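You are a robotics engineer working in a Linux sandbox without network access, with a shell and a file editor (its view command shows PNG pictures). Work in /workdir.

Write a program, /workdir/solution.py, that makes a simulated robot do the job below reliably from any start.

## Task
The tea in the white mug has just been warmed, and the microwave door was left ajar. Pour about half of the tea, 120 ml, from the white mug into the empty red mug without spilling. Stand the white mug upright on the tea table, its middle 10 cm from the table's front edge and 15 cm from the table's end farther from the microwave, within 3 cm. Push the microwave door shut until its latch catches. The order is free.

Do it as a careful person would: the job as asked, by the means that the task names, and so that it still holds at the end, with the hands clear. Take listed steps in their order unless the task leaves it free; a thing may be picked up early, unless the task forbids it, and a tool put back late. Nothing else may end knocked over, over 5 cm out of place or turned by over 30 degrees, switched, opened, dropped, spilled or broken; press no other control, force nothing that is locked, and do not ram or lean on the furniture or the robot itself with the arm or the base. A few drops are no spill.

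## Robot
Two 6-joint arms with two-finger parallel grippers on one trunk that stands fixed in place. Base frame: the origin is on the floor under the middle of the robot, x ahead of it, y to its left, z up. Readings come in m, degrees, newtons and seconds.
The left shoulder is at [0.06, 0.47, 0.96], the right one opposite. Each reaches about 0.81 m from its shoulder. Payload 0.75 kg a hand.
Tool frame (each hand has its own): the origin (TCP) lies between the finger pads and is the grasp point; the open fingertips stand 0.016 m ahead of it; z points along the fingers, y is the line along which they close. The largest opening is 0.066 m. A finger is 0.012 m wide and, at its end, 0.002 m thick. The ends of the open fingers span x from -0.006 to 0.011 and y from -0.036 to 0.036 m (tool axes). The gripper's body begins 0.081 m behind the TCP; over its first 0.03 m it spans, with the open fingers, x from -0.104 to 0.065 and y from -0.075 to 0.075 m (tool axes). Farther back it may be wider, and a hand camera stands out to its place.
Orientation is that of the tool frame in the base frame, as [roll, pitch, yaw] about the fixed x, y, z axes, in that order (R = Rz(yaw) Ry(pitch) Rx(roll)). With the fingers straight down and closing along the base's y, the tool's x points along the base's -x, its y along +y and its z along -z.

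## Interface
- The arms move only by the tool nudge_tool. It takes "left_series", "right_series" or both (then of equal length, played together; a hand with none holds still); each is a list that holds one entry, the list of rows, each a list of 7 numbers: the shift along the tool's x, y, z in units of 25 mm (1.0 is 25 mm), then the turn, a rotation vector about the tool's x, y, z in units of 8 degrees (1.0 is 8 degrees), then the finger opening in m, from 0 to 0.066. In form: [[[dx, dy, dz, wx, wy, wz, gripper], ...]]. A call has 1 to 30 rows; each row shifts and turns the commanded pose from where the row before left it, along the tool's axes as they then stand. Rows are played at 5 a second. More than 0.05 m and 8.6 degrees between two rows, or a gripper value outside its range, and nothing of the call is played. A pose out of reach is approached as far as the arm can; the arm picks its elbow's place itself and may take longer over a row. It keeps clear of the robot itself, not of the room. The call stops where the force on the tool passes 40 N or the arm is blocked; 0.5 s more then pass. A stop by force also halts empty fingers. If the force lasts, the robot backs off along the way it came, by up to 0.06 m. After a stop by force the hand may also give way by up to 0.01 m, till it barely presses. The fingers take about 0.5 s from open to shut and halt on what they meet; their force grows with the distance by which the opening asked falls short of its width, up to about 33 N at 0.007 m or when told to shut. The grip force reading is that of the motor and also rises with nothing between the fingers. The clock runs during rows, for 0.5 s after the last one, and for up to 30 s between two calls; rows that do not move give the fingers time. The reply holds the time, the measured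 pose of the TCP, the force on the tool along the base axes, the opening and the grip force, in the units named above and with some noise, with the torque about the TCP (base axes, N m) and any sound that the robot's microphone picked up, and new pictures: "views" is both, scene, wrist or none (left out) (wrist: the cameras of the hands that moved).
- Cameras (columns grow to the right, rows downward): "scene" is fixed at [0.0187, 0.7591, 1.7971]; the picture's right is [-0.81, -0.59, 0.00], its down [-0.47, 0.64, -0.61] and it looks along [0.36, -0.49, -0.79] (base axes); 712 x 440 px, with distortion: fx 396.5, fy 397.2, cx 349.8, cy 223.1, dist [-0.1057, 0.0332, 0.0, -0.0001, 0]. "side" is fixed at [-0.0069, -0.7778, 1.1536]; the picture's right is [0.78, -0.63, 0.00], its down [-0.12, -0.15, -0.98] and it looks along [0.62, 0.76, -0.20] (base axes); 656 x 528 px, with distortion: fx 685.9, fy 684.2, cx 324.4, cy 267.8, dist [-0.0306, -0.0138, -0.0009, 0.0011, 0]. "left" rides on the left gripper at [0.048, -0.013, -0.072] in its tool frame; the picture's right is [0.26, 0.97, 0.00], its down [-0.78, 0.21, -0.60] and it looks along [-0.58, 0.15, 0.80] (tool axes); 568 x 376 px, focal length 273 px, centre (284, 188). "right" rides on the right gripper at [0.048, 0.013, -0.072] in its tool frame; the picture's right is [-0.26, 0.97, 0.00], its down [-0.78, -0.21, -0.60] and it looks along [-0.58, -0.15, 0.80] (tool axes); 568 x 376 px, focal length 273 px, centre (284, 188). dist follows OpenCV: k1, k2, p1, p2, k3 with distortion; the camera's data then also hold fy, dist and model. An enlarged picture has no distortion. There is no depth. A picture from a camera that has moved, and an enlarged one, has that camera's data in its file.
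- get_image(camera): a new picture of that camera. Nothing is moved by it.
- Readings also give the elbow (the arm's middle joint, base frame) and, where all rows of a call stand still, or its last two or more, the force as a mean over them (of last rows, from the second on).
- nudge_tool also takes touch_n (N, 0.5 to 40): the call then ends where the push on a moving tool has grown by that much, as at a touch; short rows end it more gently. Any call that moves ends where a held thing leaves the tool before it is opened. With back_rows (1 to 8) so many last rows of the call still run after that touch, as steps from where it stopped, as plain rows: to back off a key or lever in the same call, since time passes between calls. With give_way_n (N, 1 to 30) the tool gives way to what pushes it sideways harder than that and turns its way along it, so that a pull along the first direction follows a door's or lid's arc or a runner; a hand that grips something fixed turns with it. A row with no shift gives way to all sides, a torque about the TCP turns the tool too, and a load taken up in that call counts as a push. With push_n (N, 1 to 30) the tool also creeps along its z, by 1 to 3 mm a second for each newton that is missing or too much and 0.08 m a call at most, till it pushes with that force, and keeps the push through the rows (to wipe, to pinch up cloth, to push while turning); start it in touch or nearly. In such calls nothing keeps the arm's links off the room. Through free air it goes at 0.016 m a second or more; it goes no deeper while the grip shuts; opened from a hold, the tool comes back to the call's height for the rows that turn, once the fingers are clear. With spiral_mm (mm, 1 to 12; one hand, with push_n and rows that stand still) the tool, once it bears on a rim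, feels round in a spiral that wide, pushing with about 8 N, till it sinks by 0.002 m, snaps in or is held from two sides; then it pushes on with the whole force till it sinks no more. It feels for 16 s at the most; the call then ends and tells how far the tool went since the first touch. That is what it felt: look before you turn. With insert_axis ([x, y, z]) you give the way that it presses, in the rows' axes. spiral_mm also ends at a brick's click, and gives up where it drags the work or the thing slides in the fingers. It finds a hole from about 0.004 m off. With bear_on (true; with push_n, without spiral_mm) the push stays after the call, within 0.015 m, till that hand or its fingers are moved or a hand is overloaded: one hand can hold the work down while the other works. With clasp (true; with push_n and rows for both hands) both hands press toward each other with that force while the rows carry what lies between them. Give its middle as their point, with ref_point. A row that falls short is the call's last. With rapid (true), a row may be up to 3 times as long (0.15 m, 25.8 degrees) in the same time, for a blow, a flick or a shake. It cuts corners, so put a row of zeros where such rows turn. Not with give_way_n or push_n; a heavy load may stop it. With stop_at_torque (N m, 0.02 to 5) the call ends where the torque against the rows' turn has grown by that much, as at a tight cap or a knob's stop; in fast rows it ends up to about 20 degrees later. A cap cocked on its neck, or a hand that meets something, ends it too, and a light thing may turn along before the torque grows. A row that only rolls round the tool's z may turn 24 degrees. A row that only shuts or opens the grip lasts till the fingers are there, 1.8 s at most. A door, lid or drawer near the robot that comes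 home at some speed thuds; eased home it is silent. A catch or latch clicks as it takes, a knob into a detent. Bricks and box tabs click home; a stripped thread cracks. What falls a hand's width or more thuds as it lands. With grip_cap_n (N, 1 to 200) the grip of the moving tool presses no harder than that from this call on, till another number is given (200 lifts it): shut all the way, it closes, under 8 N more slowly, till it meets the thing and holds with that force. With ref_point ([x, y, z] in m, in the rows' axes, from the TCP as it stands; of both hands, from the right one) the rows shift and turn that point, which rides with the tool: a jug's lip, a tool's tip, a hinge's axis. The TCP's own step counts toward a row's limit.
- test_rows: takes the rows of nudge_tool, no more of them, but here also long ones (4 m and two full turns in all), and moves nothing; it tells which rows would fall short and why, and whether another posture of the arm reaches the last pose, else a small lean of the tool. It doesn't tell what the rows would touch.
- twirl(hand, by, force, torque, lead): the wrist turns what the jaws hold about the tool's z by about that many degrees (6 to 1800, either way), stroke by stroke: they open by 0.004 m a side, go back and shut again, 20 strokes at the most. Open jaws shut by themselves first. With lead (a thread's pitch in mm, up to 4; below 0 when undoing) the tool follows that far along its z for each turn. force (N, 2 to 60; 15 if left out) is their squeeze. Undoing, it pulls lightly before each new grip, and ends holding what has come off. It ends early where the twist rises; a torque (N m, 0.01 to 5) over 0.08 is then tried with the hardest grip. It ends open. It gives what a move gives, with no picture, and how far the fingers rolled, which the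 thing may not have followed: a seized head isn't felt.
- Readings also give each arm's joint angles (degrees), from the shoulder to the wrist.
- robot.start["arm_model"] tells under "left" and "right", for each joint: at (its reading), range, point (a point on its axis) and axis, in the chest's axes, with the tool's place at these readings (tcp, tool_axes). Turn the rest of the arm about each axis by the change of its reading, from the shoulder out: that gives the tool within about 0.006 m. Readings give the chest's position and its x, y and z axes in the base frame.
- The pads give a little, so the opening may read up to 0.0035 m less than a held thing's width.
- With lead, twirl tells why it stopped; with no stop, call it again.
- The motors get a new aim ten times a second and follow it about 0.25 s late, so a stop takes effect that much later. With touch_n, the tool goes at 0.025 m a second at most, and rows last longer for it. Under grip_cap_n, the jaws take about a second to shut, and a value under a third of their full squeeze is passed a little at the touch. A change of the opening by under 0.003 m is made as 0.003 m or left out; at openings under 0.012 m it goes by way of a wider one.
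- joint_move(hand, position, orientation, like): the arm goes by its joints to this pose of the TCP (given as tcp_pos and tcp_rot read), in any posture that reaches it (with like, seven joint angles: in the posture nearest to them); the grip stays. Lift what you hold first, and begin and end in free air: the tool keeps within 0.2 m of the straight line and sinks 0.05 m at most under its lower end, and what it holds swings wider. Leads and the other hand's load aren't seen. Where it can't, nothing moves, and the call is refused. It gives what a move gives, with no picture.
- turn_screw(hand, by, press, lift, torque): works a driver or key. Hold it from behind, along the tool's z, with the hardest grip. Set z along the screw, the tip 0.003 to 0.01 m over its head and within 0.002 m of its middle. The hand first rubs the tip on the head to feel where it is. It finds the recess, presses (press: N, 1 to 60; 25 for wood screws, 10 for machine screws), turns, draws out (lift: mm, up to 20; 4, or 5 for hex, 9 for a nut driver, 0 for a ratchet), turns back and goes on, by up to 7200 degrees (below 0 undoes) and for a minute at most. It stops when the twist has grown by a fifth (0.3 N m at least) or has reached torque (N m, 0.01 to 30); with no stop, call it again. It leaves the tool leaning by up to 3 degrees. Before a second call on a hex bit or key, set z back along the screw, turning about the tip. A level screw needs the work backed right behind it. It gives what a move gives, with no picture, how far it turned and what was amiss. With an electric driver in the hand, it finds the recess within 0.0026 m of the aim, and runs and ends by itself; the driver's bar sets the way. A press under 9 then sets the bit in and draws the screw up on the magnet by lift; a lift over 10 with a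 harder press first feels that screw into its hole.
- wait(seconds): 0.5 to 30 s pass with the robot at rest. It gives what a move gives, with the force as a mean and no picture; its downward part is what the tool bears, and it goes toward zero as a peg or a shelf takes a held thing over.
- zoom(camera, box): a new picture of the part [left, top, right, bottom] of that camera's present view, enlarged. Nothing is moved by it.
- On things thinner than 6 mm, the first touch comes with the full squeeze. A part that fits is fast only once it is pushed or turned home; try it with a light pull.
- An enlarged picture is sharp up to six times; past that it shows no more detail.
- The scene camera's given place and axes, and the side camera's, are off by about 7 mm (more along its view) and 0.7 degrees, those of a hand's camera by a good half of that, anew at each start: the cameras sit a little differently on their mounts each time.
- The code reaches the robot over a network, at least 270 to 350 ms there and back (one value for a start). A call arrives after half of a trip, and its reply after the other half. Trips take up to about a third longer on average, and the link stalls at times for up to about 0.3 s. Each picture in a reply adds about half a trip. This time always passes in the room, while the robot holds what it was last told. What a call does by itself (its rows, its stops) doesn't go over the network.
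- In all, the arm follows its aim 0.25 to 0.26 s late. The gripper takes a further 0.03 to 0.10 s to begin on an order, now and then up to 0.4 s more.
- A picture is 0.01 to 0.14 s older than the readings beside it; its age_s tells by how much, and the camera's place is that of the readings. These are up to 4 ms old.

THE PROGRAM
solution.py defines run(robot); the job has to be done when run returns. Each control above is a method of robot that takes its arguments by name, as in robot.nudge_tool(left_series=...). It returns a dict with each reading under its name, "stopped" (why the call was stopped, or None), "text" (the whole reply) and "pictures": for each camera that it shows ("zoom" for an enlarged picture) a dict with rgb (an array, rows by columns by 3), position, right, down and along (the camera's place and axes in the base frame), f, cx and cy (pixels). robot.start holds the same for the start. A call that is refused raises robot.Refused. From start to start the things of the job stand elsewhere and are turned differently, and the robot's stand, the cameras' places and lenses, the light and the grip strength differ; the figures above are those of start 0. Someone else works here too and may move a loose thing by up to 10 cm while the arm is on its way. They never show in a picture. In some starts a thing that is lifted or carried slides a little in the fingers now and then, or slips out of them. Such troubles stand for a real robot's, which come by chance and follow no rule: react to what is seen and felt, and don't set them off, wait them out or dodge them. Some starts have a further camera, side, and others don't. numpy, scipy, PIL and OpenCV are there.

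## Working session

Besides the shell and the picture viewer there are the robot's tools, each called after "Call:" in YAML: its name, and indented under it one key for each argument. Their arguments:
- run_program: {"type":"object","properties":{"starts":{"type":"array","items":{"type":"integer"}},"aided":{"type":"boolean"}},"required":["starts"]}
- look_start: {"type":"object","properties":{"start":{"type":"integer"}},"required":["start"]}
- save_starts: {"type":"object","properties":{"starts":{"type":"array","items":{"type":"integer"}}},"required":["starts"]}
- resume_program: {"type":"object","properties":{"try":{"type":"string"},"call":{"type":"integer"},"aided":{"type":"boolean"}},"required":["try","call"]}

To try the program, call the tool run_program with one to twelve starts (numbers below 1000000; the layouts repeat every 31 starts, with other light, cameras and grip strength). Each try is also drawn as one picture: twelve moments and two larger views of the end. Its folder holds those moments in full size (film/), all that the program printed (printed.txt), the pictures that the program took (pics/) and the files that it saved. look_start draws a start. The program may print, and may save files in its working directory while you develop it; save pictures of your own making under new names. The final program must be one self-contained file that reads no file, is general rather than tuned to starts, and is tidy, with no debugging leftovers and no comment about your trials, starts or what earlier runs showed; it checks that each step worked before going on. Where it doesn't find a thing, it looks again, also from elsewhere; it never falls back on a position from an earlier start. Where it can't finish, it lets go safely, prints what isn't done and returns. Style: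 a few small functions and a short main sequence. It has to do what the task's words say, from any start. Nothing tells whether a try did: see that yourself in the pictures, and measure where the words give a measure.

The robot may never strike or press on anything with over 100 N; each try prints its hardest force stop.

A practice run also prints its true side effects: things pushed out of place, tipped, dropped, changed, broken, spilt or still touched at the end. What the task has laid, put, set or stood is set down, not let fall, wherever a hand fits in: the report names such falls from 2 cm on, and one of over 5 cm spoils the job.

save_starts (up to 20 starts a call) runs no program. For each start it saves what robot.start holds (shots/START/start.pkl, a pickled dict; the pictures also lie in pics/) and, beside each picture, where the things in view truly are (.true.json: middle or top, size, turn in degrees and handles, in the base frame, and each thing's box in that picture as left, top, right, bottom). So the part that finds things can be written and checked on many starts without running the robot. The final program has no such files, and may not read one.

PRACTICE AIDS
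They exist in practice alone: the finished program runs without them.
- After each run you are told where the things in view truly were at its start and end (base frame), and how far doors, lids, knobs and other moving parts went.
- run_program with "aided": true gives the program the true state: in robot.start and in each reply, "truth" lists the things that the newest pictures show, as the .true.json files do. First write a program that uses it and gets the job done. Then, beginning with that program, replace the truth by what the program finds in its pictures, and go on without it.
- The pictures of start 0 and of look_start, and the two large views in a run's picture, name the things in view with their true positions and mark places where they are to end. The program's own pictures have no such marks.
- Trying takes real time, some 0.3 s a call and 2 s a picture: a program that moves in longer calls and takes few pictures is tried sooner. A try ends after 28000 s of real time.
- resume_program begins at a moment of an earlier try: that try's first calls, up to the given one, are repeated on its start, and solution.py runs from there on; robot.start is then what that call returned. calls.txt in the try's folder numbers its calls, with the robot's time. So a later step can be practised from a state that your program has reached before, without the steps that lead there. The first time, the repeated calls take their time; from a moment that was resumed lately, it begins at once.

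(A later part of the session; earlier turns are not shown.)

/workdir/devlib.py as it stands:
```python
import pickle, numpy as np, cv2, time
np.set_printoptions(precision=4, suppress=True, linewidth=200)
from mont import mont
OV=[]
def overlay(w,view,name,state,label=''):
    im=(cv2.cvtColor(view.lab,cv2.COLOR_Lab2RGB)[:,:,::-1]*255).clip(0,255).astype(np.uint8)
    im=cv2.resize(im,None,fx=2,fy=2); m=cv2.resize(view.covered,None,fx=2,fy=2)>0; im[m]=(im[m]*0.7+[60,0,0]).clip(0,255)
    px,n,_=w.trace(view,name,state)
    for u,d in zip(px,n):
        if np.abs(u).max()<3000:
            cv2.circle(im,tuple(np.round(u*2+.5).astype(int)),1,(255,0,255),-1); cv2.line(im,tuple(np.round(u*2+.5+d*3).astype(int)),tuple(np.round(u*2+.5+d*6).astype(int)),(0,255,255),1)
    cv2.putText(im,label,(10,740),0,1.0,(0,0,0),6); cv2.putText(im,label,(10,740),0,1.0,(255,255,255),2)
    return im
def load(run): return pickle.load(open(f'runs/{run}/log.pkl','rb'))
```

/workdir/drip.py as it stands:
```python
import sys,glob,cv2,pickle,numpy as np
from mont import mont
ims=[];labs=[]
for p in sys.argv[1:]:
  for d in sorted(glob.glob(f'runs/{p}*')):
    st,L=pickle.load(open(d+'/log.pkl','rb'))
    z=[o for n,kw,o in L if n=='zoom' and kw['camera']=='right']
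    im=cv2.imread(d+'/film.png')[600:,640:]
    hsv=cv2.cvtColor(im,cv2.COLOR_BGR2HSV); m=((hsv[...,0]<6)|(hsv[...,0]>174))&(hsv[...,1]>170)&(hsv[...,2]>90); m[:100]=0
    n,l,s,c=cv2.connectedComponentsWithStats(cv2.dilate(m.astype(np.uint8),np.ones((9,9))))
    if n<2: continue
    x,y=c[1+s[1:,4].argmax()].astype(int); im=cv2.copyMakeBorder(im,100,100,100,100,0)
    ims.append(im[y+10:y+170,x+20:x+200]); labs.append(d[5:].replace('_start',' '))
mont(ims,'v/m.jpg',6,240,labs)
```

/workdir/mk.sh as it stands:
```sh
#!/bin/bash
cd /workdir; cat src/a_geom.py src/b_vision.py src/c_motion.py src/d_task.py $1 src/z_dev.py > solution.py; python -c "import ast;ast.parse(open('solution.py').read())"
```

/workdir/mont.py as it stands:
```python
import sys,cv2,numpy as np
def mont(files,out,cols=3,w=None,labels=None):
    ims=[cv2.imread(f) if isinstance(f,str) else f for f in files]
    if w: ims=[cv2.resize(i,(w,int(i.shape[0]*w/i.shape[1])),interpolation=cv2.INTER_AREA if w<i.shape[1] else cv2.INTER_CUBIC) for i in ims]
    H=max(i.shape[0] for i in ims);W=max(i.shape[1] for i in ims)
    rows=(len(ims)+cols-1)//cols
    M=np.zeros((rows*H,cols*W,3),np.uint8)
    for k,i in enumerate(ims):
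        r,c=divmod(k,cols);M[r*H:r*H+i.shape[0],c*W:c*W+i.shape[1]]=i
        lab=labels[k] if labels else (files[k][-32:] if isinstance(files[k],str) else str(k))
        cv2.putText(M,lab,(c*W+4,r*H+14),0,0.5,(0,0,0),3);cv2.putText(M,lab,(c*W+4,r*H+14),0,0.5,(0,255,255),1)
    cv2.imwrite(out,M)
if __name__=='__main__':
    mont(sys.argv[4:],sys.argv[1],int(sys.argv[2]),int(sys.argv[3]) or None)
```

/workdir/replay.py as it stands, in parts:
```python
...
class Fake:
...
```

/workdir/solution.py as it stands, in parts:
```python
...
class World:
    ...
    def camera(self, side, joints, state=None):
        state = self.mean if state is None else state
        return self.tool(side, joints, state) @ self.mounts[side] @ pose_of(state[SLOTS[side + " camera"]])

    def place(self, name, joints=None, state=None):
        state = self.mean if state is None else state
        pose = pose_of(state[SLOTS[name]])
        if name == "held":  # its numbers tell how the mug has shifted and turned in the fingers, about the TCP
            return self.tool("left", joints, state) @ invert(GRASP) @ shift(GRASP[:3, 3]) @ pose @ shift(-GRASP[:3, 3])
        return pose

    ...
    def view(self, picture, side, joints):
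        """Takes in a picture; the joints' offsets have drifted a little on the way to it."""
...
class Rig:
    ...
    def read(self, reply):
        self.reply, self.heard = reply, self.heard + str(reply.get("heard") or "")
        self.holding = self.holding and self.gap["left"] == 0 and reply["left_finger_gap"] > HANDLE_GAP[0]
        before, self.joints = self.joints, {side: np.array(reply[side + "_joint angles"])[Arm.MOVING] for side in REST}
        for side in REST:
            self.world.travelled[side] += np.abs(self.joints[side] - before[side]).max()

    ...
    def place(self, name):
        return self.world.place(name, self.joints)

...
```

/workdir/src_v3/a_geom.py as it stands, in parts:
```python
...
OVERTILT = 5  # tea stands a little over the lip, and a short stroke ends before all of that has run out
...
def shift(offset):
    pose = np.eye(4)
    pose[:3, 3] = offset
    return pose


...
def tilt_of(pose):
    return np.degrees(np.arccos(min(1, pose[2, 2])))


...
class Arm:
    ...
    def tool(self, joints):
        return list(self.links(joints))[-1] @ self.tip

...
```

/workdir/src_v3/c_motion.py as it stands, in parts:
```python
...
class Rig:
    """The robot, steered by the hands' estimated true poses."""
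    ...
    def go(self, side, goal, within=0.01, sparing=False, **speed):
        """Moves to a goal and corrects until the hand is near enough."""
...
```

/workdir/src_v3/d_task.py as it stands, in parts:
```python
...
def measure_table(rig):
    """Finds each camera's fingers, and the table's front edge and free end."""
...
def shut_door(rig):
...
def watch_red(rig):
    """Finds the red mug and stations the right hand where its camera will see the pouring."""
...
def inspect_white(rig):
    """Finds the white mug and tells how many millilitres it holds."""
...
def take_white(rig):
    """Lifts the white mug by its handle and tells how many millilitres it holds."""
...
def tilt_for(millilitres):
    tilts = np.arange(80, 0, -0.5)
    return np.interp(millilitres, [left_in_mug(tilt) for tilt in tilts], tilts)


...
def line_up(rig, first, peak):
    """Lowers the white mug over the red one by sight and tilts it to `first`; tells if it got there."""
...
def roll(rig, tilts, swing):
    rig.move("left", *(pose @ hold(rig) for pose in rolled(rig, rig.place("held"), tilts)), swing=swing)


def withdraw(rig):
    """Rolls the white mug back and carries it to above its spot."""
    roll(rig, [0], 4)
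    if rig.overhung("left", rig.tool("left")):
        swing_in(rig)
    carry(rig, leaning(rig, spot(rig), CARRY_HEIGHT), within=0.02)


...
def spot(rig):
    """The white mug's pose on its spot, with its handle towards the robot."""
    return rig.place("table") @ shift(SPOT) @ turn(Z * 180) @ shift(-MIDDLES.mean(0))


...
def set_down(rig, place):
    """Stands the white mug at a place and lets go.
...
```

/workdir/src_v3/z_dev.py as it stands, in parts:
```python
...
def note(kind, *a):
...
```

View /workdir/v/m.jpg

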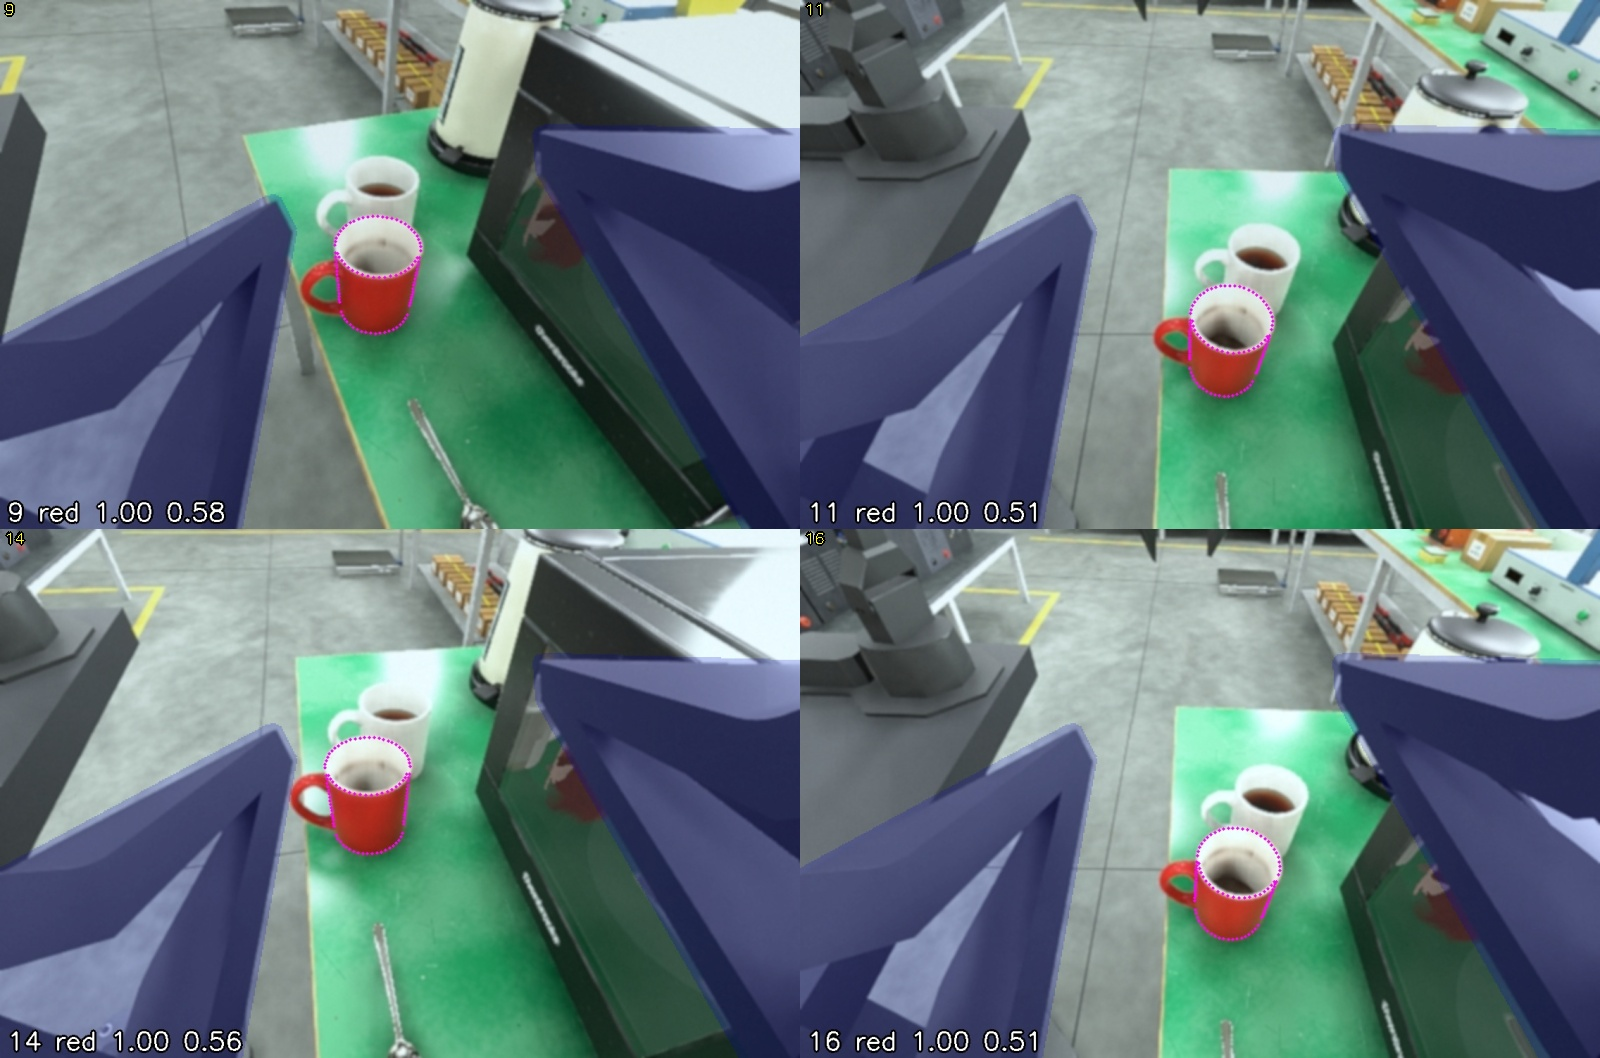

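```bash
cd /workdir && cat replay.py; sed -n 1,200p runs/034_start185/notes.txt | awk -F'[][]' '$2>=76 && $2<=99' | cut -c1-210 | sed 's/  */ /g'
```

```text
from devlib import *
import sys,os
class Done(Exception): pass
class Fake:
    class Refused(Exception): pass
    def __init__(s,run,upto=999): s.start,s.log=load(run); s.i=0; s.upto=upto
    def __getattr__(s,name):
        def call(**kw):
            if s.i>=min(len(s.log),s.upto) or s.log[s.i][0]!=name: raise Done
            s.i+=1; return s.log[s.i-1][2]
        return call
def replay(run,note,upto=999,src=None):
    g={'note':note,'say':print}; exec(open(src or f'runs/{run}/solution.py').read().split('# ---------------- development')[0],g); f=Fake(run,upto); g['F']=f; note.g=g
    try: g['run'](f)
    except Done: pass
    return g
if __name__=='__main__':
  for run in sys.argv[3:]:
    side=sys.argv[1]; print(run)
    def note(kind,*a):
        if kind=='match' and (a[1].side==side):
            name,view,iv,oe,w,st=a; S=note.g['SLOTS']; print(note.g['F'].i,name,f'{iv:.2f} {oe:.2f}',st[S[side]].round(1),np.sqrt(np.diag(w.spread))[S[side]].round(1),(st[S[side+' camera']]*[1e3,1e3,1e3,1,1,1]).round(1),(st[S['table']][[0,1,5]]*[1e3,1e3,1]).round(1),'q',view.joints[side].round())
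    replay(run,note,int(sys.argv[2]))
[77] mv l t 152.3 [0.501 0.343 0.939] err [ 3. 0.6 -6.1] [ 0.8 -0.1 -0.7] q [ -9. 29. 111. -92. -78. -10.] F [-15.1, -4.0, 1.4] 0.0093 
[78] match 37 red 1.00 0.81 [ 0.4884 0.0255 0.78 0. 0. -0.1962] 
[78] level 38 red 37.5 step 19.29
[78] RED 119.8
[79] mv l t 154 [0.505 0.344 0.932] err [0.6 0.8 0.1] [-0. 0.1 -0. ] q [ -9. 29. 111. -92. -78. -11.] F [-7.9, -2.8, 1.7] 0.0093 
[80] mv l t 155 [0.501 0.342 0.939] err [ 1.5 -0.2 -5.7] [-0.2 0.6 -0.3] q [ -9. 29. 112. -91. -78. -10.] F [16.6, 2.6, -14.6] 0.0093 
[81] mv l t 157.1 [0.501 0.342 0.864] err [ 0.8 -0.8 4.7] [-0. -0.5 -0.1] q [ -9. 39. 111. -89. -78. -20.] F [-13.4, -1.8, 4.3] 0.0093 
[82] match 39 held 1.00 0.79 [ 0.5621 0.3484 0.837 -19.8332 -11.5993 -172.7775] [ 0.0082 -0.0082 0.0003 5.9532 -5.6693 15.7144]
[83] mv l t 160.5 [0.507 0.319 0.845] err [-1.2 -1.4 -0.8] [-0.2 -0. 0.1] q [ -2. 35. 103. -110. -64. 3.] F [-1.9, 2.1, -13.0] 0.0093 
[84] mv l t 161.9 [0.507 0.319 0.839] err [0.6 0.2 0.7] [ 0.3 -0.3 0. ] q [ -2. 36. 103. -110. -64. 2.] F [-15.8, -1.0, 3.0] 0.0093 
[84] down 0.02921 0.8053 [-15.8, -1.0, 3.0]
[85] mv l t 163.4 [0.507 0.319 0.835] err [ 1.4 0.8 -0. ] [ 0.1 -0. 0.2] q [ -3. 36. 103. -110. -64. 2.] F [-13.3, -0.5, 2.0] 0.0093 
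[85] down 0.02534 0.8003 [-13.3, -0.5, 2.0]
[86] mv l t 164.9 [0.507 0.319 0.83 ] err [ 0.8 -0.8 1.7] [-0.3 -0.6 0.1] q [ -2. 37. 103. -109. -64. 0.] F [4.6, 1.3, 2.4] 0.0093 
[86] down 0.02035 0.7976 [4.6, 1.3, 2.4]
[87] mv l t 166.4 [0.507 0.319 0.827] err [-0.8 -0.5 -1.7] [-0.1 0.2 -0.1] q [ -2. 38. 103. -110. -64. 1.] F [-16.4, -0.4, 3.3] 0.0093 
[87] down 0.01758 0.7907 [-16.4, -0.4, 3.3]
[88] mv l t 167.9 [0.507 0.319 0.82 ] err [ 1.7 1.2 -1.5] [-0.1 -0.2 0.2] q [ -3. 39. 102. -109. -63. -1.] F [-14.2, -0.2, 2.8] 0.0093 
[88] down 0.01066 0.7844 [-14.2, -0.2, 2.8]
[89] mv l t 169.3 [0.507 0.319 0.814] err [ 0.6 -1. -1.9] [ 0. -0.1 -0. ] q [ -2. 40. 102. -109. -63. -1.] F [-1.8, 0.5, 3.0] 0.0093 
[89] down 0.004388 0.7776 [-1.8, 0.5, 3.0]
[90] mv l t 170.8 [0.507 0.319 0.807] err [ 1. -1.4 3.5] [-0.2 -0.7 -0.2] q [ -2. 40. 102. -108. -63. -2.] F [-13.0, -1.4, 10.9] 0.0093 
[90] down -0.002364 0.7769 [-13.0, -1.4, 10.9]
[92] mv l t 176.3 [0.501 0.369 0.842] err [-1.9 0.2 -9.3] [-0. 0.6 -0.2] q [ -9. 37. 103. -114. -68. -1.] F [15.7, 1.8, -10.9] 0.0261 
[94] mv l t 180.2 [0.492 0.437 0.952] err [-1. 1.2 -1.9] [0. 0.2 0.2] q [ -19. 23. 99. -123. -82. 12.] F [-1.8, -1.6, -9.7] 0.0661 
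[95] mv l t 183 [0.38 0.3 1.12] err [-1.5 2.9 2.5] [-0. -0.3 0.2] q [ -0. -12. 111. -122. -79. 41.] F [1.5, 1.8, -7.5] 0.0661 
[98] mv l t 190.6 [0.385 0.458 1.024] err [ 3.9 -1.7 -4.2] [ 0. 0.5 -0.3] q [ -3. -11. 111. 8. 72. -27.] F [1.8, -0.8, 6.7] 0.0661 
[99] match 40 table 0.73 0.92 [ 0.4544 0.4841 0.78 0. 0. -0.0736] 
[99] match 41 white 0.85 0.76 [ 0.5664 0.3122 0.78 0. 0. 179.2255] 
[99] placed [ 0.0034 -0.023 0. ]
```

```bash
cd /workdir && cat devlib.py | head -20; cat > t25.py <<'E'
# wrong-fit scores of the red mug's outline when the estimate is displaced
import sys, glob, copy, pickle, numpy as np, os
os.environ['OMP_NUM_THREADS']='1'
from multiprocessing import Pool
from devlib import *
from replay import Fake, Done
def one(run):
    g={'note':lambda *a:None,'say':lambda *a:None,'traceback':__import__('traceback')}
    exec(open(f'runs/{run}/solution.py').read().split('# ---------------- development')[0],g)
    W=g['World']; orig=W.match; out=[]; rng=np.random.default_rng(1); S=g['SLOTS']; last={}
    g['note']=lambda k,*a: last.update(a=a) if k=='match' else None
    def match(self,view,name,reach=30,least=0.3,strict=0.55,guesses=None):
        if name=='red' and reach>5:
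            w=copy.deepcopy(self); orig(w,view,name,reach,least,0); good=last['a']
            out.append((run,reach,0,good[2],good[3],0))
            ref=g['invert'](w.camera(view.side,view.joints))@w.place('red')
            for k in range(8):
                w2=copy.deepcopy(self); d=rng.uniform(0.01,0.1); a=rng.uniform(0,6.28)
                w2.mean[S['red']][:2]+=d*np.array([np.cos(a),np.sin(a)])
                orig(w2,view,name,reach,0,0); r=last['a']
                got=g['invert'](w2.camera(view.side,view.joints))@w2.place('red')
                out.append((run,reach,d,r[2],r[3],np.linalg.norm((got-ref)[:3,3])))
        return orig(self,view,name,reach,least,strict,guesses)
    W.match=match
    g['print']=lambda *a:None
    try: g['run'](Fake(run))
    except Done: pass
    return out
if __name__=='__main__':
    runs=[os.path.basename(p) for p in sorted(glob.glob('runs/03[34]_*'))]
    with Pool(os.cpu_count()) as p: R=sum(p.map(one,runs),[])
    pickle.dump(R,open('v/red.pkl','wb'))
    A=np.array([r[1:] for r in R])
    for reach in (15,20):
        B=A[A[:,0]==reach]; G=B[B[:,1]==0]; print('reach',reach,'good n',len(G),np.sort(G[:,3])[:12].round(2))
        B=B[(B[:,1]>0)&(B[:,2]>=(0.3 if reach==15 else 0.12))]
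        for lo,hi in ((0,.004),(.004,.008),(.008,.015),(.015,.03),(.03,1)):
            C=B[(B[:,4]>=lo)&(B[:,4]<hi)]; print('  err',lo,hi,'n',len(C),'top',np.sort(C[:,3])[::-1][:12].round(2))
E
nproc; time python t25.py
```

```text
import pickle, numpy as np, cv2, time
np.set_printoptions(precision=4, suppress=True, linewidth=200)
from mont import mont
OV=[]
def overlay(w,view,name,state,label=''):
    im=(cv2.cvtColor(view.lab,cv2.COLOR_Lab2RGB)[:,:,::-1]*255).clip(0,255).astype(np.uint8)
    im=cv2.resize(im,None,fx=2,fy=2); m=cv2.resize(view.covered,None,fx=2,fy=2)>0; im[m]=(im[m]*0.7+[60,0,0]).clip(0,255)
    px,n,_=w.trace(view,name,state)
    for u,d in zip(px,n):
        if np.abs(u).max()<3000:
            cv2.circle(im,tuple(np.round(u*2+.5).astype(int)),1,(255,0,255),-1); cv2.line(im,tuple(np.round(u*2+.5+d*3).astype(int)),tuple(np.round(u*2+.5+d*6).astype(int)),(0,255,255),1)
    cv2.putText(im,label,(10,740),0,1.0,(0,0,0),6); cv2.putText(im,label,(10,740),0,1.0,(255,255,255),2)
    return im
def load(run): return pickle.load(open(f'runs/{run}/log.pkl','rb'))
2
reach 15 good n 37 [0.51 0.51 0.59 0.62 0.63 0.64 0.66 0.67 0.68 0.69 0.7  0.71]
  err 0 0.004 n 12 top [0.81 0.81 0.79 0.78 0.76 0.76 0.76 0.76 0.75 0.75 0.74 0.71]
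  err 0.004 0.008 n 0 top []
  err 0.008 0.015 n 0 top []
  err 0.015 0.03 n 35 top [0.17 0.14 0.14 0.13 0.11 0.1  0.09 0.08 0.07 0.07 0.07 0.06]
  err 0.03 1 n 247 top [0.37 0.35 0.27 0.22 0.19 0.18 0.17 0.15 0.15 0.14 0.14 0.14]
reach 20 good n 54 [0.55 0.57 0.64 0.64 0.67 0.67 0.67 0.68 0.7  0.7  0.71 0.73]
  err 0 0.004 n 96 top [0.95 0.95 0.95 0.95 0.94 0.94 0.93 0.93 0.93 0.92 0.92 0.9 ]
  err 0.004 0.008 n 0 top []
  err 0.008 0.015 n 0 top []
  err 0.015 0.03 n 25 top [0.7  0.7  0.7  0.64 0.57 0.57 0.57 0.55 0.54 0.54 0.52 0.42]
  err 0.03 1 n 292 top [0.21 0.17 0.16 0.16 0.16 0.15 0.15 0.14 0.14 0.14 0.13 0.13]
real	3m58.119s
user	7m41.311s
sys	0m8.931s
```

```bash
cd /workdir && for n in white door table held fingers; do echo -n "$n: "; grep -E "match [0-9]+ $n" runs/02[4-9]*/notes.txt runs/03*/notes.txt | sed 's/runs.//; s/_start/:/; s/.notes.txt://' | awk '{print $6,$5,$1}' | sort | head -14 | tr '\n' ';'; echo; done; grep -hE '\] handle' runs/03*/notes.txt | awk '{print $3}' | sort -n | head -5 | tr '\n' ' '; grep -hE '\] level' runs/03*/notes.txt | awk '{print $7,$4,$5}' | sort -n | head -8 | tr '\n' ';'
```

```text
white: 0.22 0.78 032:12[34];0.55 0.80 028:97[140];0.62 0.86 028:97[78];0.63 0.78 034:178[43];0.64 0.76 034:185[113];0.66 0.57 033:138[38];0.66 0.72 033:138[42];0.66 0.74 034:173[34];0.67 0.72 030:103[180];0.67 0.76 034:176[32];0.67 0.76 034:179[42];0.67 0.77 034:185[37];0.67 0.78 034:177[35];0.68 0.75 034:171[36];
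door: 0.74 0.73 033:129[20];0.76 0.77 033:135[25];0.77 0.72 025:101[16];0.77 0.75 031:62[14];0.79 0.72 034:174[23];0.79 0.73 031:101[15];0.79 0.75 034:176[14];0.80 0.77 033:144[6];0.80 0.77 034:181[20];0.80 0.80 031:113[22];0.80 0.80 031:67[21];0.80 0.83 034:182[30];0.81 0.70 031:113[6];0.81 0.75 034:184[21];
table: 0.83 0.60 034:173[17];0.84 0.37 029:97[59];0.84 0.70 030:103[6];0.87 0.45 034:185[19];0.87 0.61 034:185[21];0.87 0.63 031:62[16];0.87 0.68 034:185[62];0.87 0.71 031:62[18];0.88 0.64 030:103[8];0.88 0.70 026:97[8];0.88 0.70 027:97[8];0.88 0.81 034:182[38];0.89 0.35 033:129[6];0.89 0.45 034:178[25];
held: 0.65 0.88 032:12[121];0.65 0.88 032:12[121];0.70 0.95 032:12[123];0.71 0.97 032:12[133];0.71 1.00 031:113[57];0.71 1.00 033:135[58];0.72 1.00 032:12[131];0.73 0.88 031:113[55];0.73 0.94 034:177[49];0.74 1.00 031:101[50];0.74 1.00 032:12[136];0.74 1.00 034:173[51];0.75 1.00 033:135[72];0.75 1.00 033:138[58];
fingers: 0.86 1.00 034:184[0];0.87 1.00 034:171[0];0.88 1.00 030:103[0];0.88 1.00 034:171[0];0.88 1.00 034:176[0];0.88 1.00 034:182[0];0.88 1.00 034:185[0];0.89 1.00 026:97[0];0.89 1.00 027:97[0];0.89 1.00 028:97[0];0.89 1.00 029:97[0];0.89 1.00 033:137[0];0.89 1.00 033:144[0];0.90 1.00 034:177[0];
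20.871508 23.839462 24.277203 24.326353 24.655983 13.8 red 32.75;14.29 red 39;14.45 white 25.25;15.24 red 39;15.41 white 26.5;16.38 red 36.75;16.52 red 38.75;16.52 red 39.75;
```

```bash
cd /workdir && python drip.py 034
```

```text
(no output)
```

View /workdir/v/m.jpg

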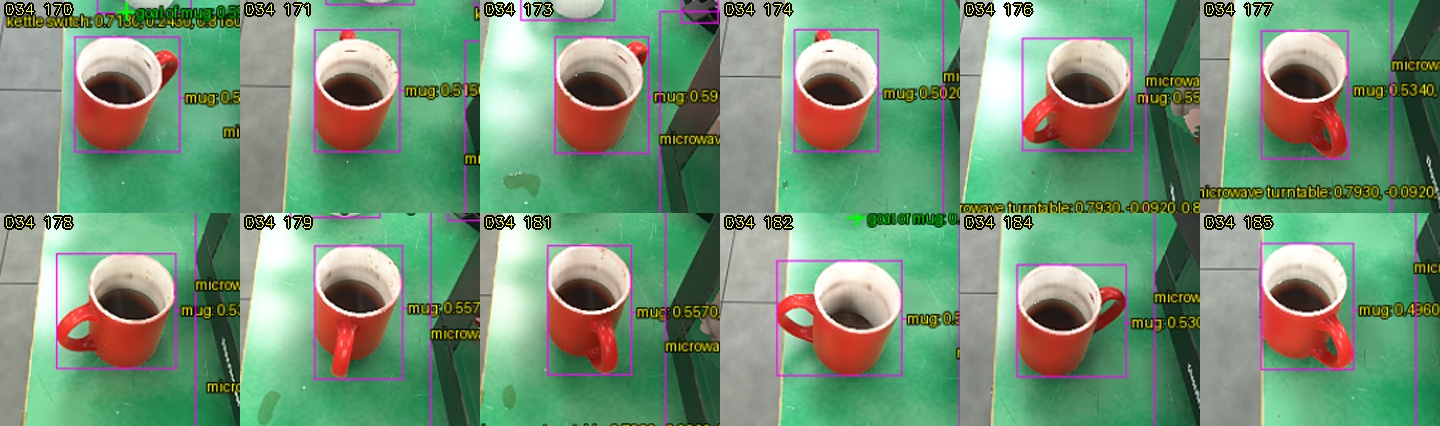

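```bash
cd /workdir && ls runs/034_start179 | grep -v ov | tr '\n' ' '; ls runs/034_start179/film; grep -l -i spil -r runs --include=*.txt --include=*.json | head; for s in 173 179 181 171 174 176; do echo == $s; grep -A3 POUR runs/034_start$s/notes.txt | cut -c1-150 | sed 's/  */ /g'; done
```

```text
calls.txt film film.png log.pkl notes.txt pics printed.txt solution.py 00_0s.png
01_14s.png
02_31s.png
03_44s.png
04_56s.png
05_67s.png
06_83s.png
07_95s.png
08_108s.png
09_123s.png
10_147s.png
11_162s.png
== 173
[53] POUR 202.6 36.78 71.04 37.35
[54] mv l t 104.9 [0.492 0.058 0.974] err [ 1.8 -0.9 1. ] [-0. 0.1 0.1] q [ 27. 34. 91. -77. -60. 46.] F [-6.7, 3.9, -1.2] 0.0086 
[55] mv l t 108 [0.494 0.057 0.975] err [-0.2 -0.8 -0.3] [-0.1 -0.2 -0. ] q [ 27. 34. 91. -77. -60. 2.] F [-6.5, 3.6, -0.7] 0.0086 
[56] mv l t 113.2 [0.495 0.304 0.939] err [2. 0.9 1.4] [-0.1 -1. -0.2] q [ -4. 26. 115. -85. -77. -12.] F [9.1, -1.5, -9.0] 0.0079 
== 179
[61] POUR 202.6 36.78 71.04 36.74
[62] mv l t 114.8 [0.472 0.052 0.973] err [ 1.1 -1.6 -0.3] [-0.3 -0.4 -0. ] q [ 29. 32. 95. -76. -58. 43.] F [-7.0, 3.0, -0.8] 0.0092 
[63] mv l t 118.1 [0.473 0.05 0.973] err [ 0.9 -0.2 1.2] [-0.2 -0.7 0.1] q [ 29. 32. 95. -76. -58. -1.] F [2.3, -1.6, -1.1] 0.0092 
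[64] mv l t 123.4 [0.499 0.301 0.939] err [-0.6 2. -3.3] [ 0.2 -0. -0.3] q [ -4. 27. 114. -87. -75. -13.] F [-6.6, -1.4, 2.0] 0.0092 
== 181
[53] POUR 202.6 36.78 71.04 37.65
[54] mv l t 102.4 [0.463 0.035 0.974] err [ 1.8 -1.9 0.7] [-0. -0.6 -0. ] q [ 31. 31. 96. -73. -58. 48.] F [-9.3, 7.2, -1.1] 0.0087 
[55] mv l t 105.5 [0.465 0.033 0.975] err [ 0.6 -0.2 0.1] [-0.1 0.1 0.1] q [ 31. 31. 96. -73. -58. 5.] F [-5.1, 2.9, -1.3] 0.0087 
[56] mv l t 111.1 [0.496 0.301 0.939] err [ 2.7 -2.2 -2. ] [-0. -0.4 -0.2] q [ -4. 26. 116. -84. -77. -8.] F [0.9, -2.3, 1.9] 0.0087 
== 171
[52] POUR 202.6 36.78 71.04 36.54
[53] mv l t 98.8 [0.43 0.07 0.972] err [ 0.7 -1.6 0.5] [-0.3 -0.1 -0.1] q [ 31. 26. 106. -75. -58. 38.] F [-8.4, 4.0, 0.1] 0.0084 
[54] mv l t 101.8 [0.43 0.068 0.973] err [ 1.4 -0.2 1.1] [-0.2 -0.2 0.3] q [ 31. 26. 106. -75. -58. -6.] F [-0.4, 1.5, -0.7] 0.0084 
[55] mv l t 107.7 [0.497 0.355 0.939] err [ 0.9 -1.4 -1.7] [ 0. -0. -0.2] q [-10. 28. 112. -95. -79. -10.] F [-12.4, -4.1, 1.2] 0.0084 
== 174
[57] POUR 203.5 36.57 70.86 36.37
[58] mv l t 103.3 [0.421 0.026 0.975] err [-1.4 -0.7 -2.9] [-0.1 0.1 -0.3] q [ 36. 28. 103. -69. -53. 37.] F [0.4, 0.9, -1.2] 0.0084 
[59] mv l t 106.4 [0.419 0.026 0.972] err [ 0.2 -0. 0.2] [-0. -0. 0.] q [ 36. 28. 103. -69. -53. -6.] F [-0.3, 2.4, 0.8] 0.0084 
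[60] mv l t 113 [0.497 0.353 0.939] err [ 2.8 -0.5 -2.1] [-0.2 -0.1 0. ] q [-11. 28. 112. -92. -79. -10.] F [-12.7, -3.6, 1.1] 0.0084 
== 176
[51] POUR 203.5 36.57 70.86 36.57
[52] mv l t 95.3 [ 0.485 -0.022 0.972] err [-2.6 -1.3 -3. ] [ 0.1 0.1 -0.4] q [ 36. 40. 81. -78. -52. 49.] F [8.2, -4.3, -1.5] 0.0083 
[53] mv l t 98.4 [ 0.482 -0.023 0.969] err [ 0.1 -0. 0.2] [-0.1 0.2 0. ] q [ 36. 40. 81. -78. -52. 8.] F [-3.4, 3.6, -1.0] 0.0083 
[54] mv l t 102 [0.321 0.04 0.969] err [-0.9 0.8 -5.7] [ 1. -0.9 -0.3] q [ 36. 40. 81. -106. -96. 8.] F [-1.2, 0.4, -3.0] 0.0085 
```

```bash
cd /workdir && grep -rhoiE '"[a-z_]*(ml|fill|liquid|volume|level)[a-z_]*": [^,]*' shots/*/*.true.json pics/*.true.json 2>/dev/null | sort | uniq -c | head; cat x9.py | head -40; ls -d runs/0* | tr '\n' ' ' | sed 's/runs.//g; s/_start/:/g' | cut -c1-1500; grep -hE '\] level [0-9]+ white' runs/0*/notes.txt | awk '{print $5}' | sort -n | uniq -c | tr '\n' ';'
```

```text
FAKE = {"white": 1, "short": 1, "held": 1}
_inspect, _pour, _check = inspect_white, pour, check_held
def inspect_white(rig):
    tea = _inspect(rig)
    if FAKE["white"]: FAKE["white"] = 0; rig.world.mean[SLOTS["white"]][:2] += [0.02, -0.09]
    return tea
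def check_held(rig, view=None):
    if FAKE["held"] < 3: FAKE["held"] += 1; return False
    return _check(rig, view)
def pour(rig, tea, rest):
    done = _pour(rig, tea, rest + 22)
    return done
003:0 004:7 005:7 006:7 007:0 007:18 007:2 007:5 007:9 008:0 009:31 009:33 009:36 009:40 009:42 009:48 010:36 010:42 010:51 010:56 010:62 010:7 011:36 011:40 011:42 011:48 011:51 012:36 012:48 012:51 012:62 013:36 014:36 015:36 016:36 017:36 018:67 018:73 018:79 018:82 018:87 018:90 019:100 019:101 019:102 019:103 019:113 019:93 019:94 019:95 019:96 019:97 019:98 019:99 020:101 021:101 022:101 023:101 024:101 025:101 025:113 025:67 026:97 027:97 028:97 029:97 030:103 030:96 031:101 031:113 031:62 031:67 032:12 032:36 033:129 033:135 033:136 033:137 033:138 033:144 034:170 034:171 034:173 034:174 034:176 034:177 034:178 034:179 034:181 034:182 034:184 034:185 
      1 10.75;      1 24.5;      1 25.25;      1 26.5;      1 27;      1 28.75;      1 32.5;      1 57.25;      1 57.5;      2 58.25;      1 58.5;      4 59;     37 59.25;     39 59.5;      2 59.75;      1 64.25;
```

```bash
cd /workdir && cat > x10.py <<'E'

# practice only: the standard stroke is made 12 cm beside the red mug, so that the report names its volume
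def pour(rig, tea, rest):
    first, peak = tilt_for(tea) - 8, tilt_for(rest) + OVERTILT
    line_up(rig, first, peak)
    rig.go("left", shift([0, 0.14, 0]) @ rig.tool("left"), pace=0.01)
    note("text", "POUR", tea, first, peak, tilt_of(rig.place("held")))
    roll(rig, np.r_[np.arange(peak, first, -3)[::-1], np.full(8, peak), np.arange(peak - 6, first, -6)], 8)
    withdraw(rig)
    set_down(rig, spot(rig))
    print("left in white", inspect_white(rig), "before", tea)
def run(robot):
    rig = Rig(robot); measure_table(rig); shut_door(rig); watch_red(rig); tea = take_white(rig); pour(rig, tea, tea - 120)
E
./mk.sh x10.py
```

```text
(no output)
```

Call:
run_program:
  starts: [171]
  aided: true

```text
start 171: the program ran to its end; ended at 148 s after 79 calls; force stops 0; side effects: spilled 130 ml or g; something was spilt; picture: runs/035_start171/film.png
truly, at the start (base frame, m): mug middle [0.51, 0.275, 0.827], turned -180.0 degrees; mug middle [0.515, 0.143, 0.827], turned 93.0 degrees; tea table top [0.56, 0.05, 0.78], turned 90.0 degrees; microwave door middle [0.602, -0.029, 0.916], turned to 20.0 degrees (shut 0.0, open 100.0); teaspoon middle [0.51, -0.163, 0.787], turned -90.0 degrees; microwave power dial middle [0.631, -0.253, 0.967], turned to 180.0 degrees (shut 0.0, open 180.0); microwave timer dial middle [0.631, -0.253, 0.874], turned to 0.0 degrees (shut 0.0, open 300.0)
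truly, at the end (base frame, m): mug middle [0.548, 0.349, 0.827], turned 175.0 degrees; mug middle [0.515, 0.143, 0.827], turned 93.0 degrees; tea table top [0.56, 0.05, 0.78], turned 90.0 degrees; microwave door middle [0.658, -0.034, 0.916], turned to -0.0 degrees (shut 0.0, open 100.0); kettle lid middle [0.81, 0.345, 0.995], turned to -0.0 degrees (shut 0.0, open 82.0); kettle switch middle [0.713, 0.293, 0.818], turned to 0.0 degrees (shut 0.0, open 14.0); microwave power dial middle [0.631, -0.253, 0.967], turned to 180.0 degrees (shut 0.0, open 180.0); mug middle [0.8, -0.032, 1.087], turned 90.0 degrees; kettle middle [0.81, 0.317, 0.894], turned -90.0 degrees; microwave timer dial middle [0.631, -0.253, 0.874], turned to 0.0 degrees (shut 0.0, open 300.0); kettle base middle [0.81, 0.348, 0.791], turned -90.0 degrees; teaspoon middle [0.51, -0.163, 0.787], turned -90.0 degrees; microwave turntable middle [0.794, -0.042, 0.828], turned to 0.0 degrees (shut 0.0, open 90.0)
truly, parts that move: microwave door turns from 0 (shut) to 100 (open) degrees: 20 at the start, -0 to 20 on the way, -0 at the end; microwave power dial turns from 0 (shut) to 180 (open) degrees: 180 at the start, 180 to 180 on the way, 180 at the end; microwave timer dial turns from 0 (shut) to 300 (open) degrees: 0 at the start, 0 to 0 on the way, 0 at the end; kettle lid turns from 0 (shut) to 82 (open) degrees: -0 at the start, -0 to -0 on the way, -0 at the end; kettle switch turns from 0 (shut) to 14 (open) degrees: 0 at the start, 0 to 0 on the way, 0 at the end; microwave turntable turns from 0 (shut) to 90 (open) degrees: 0 at the start, 0 to 0 on the way, 0 at the end
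left in white 67.53155001786013 before 202.59465005358032
```

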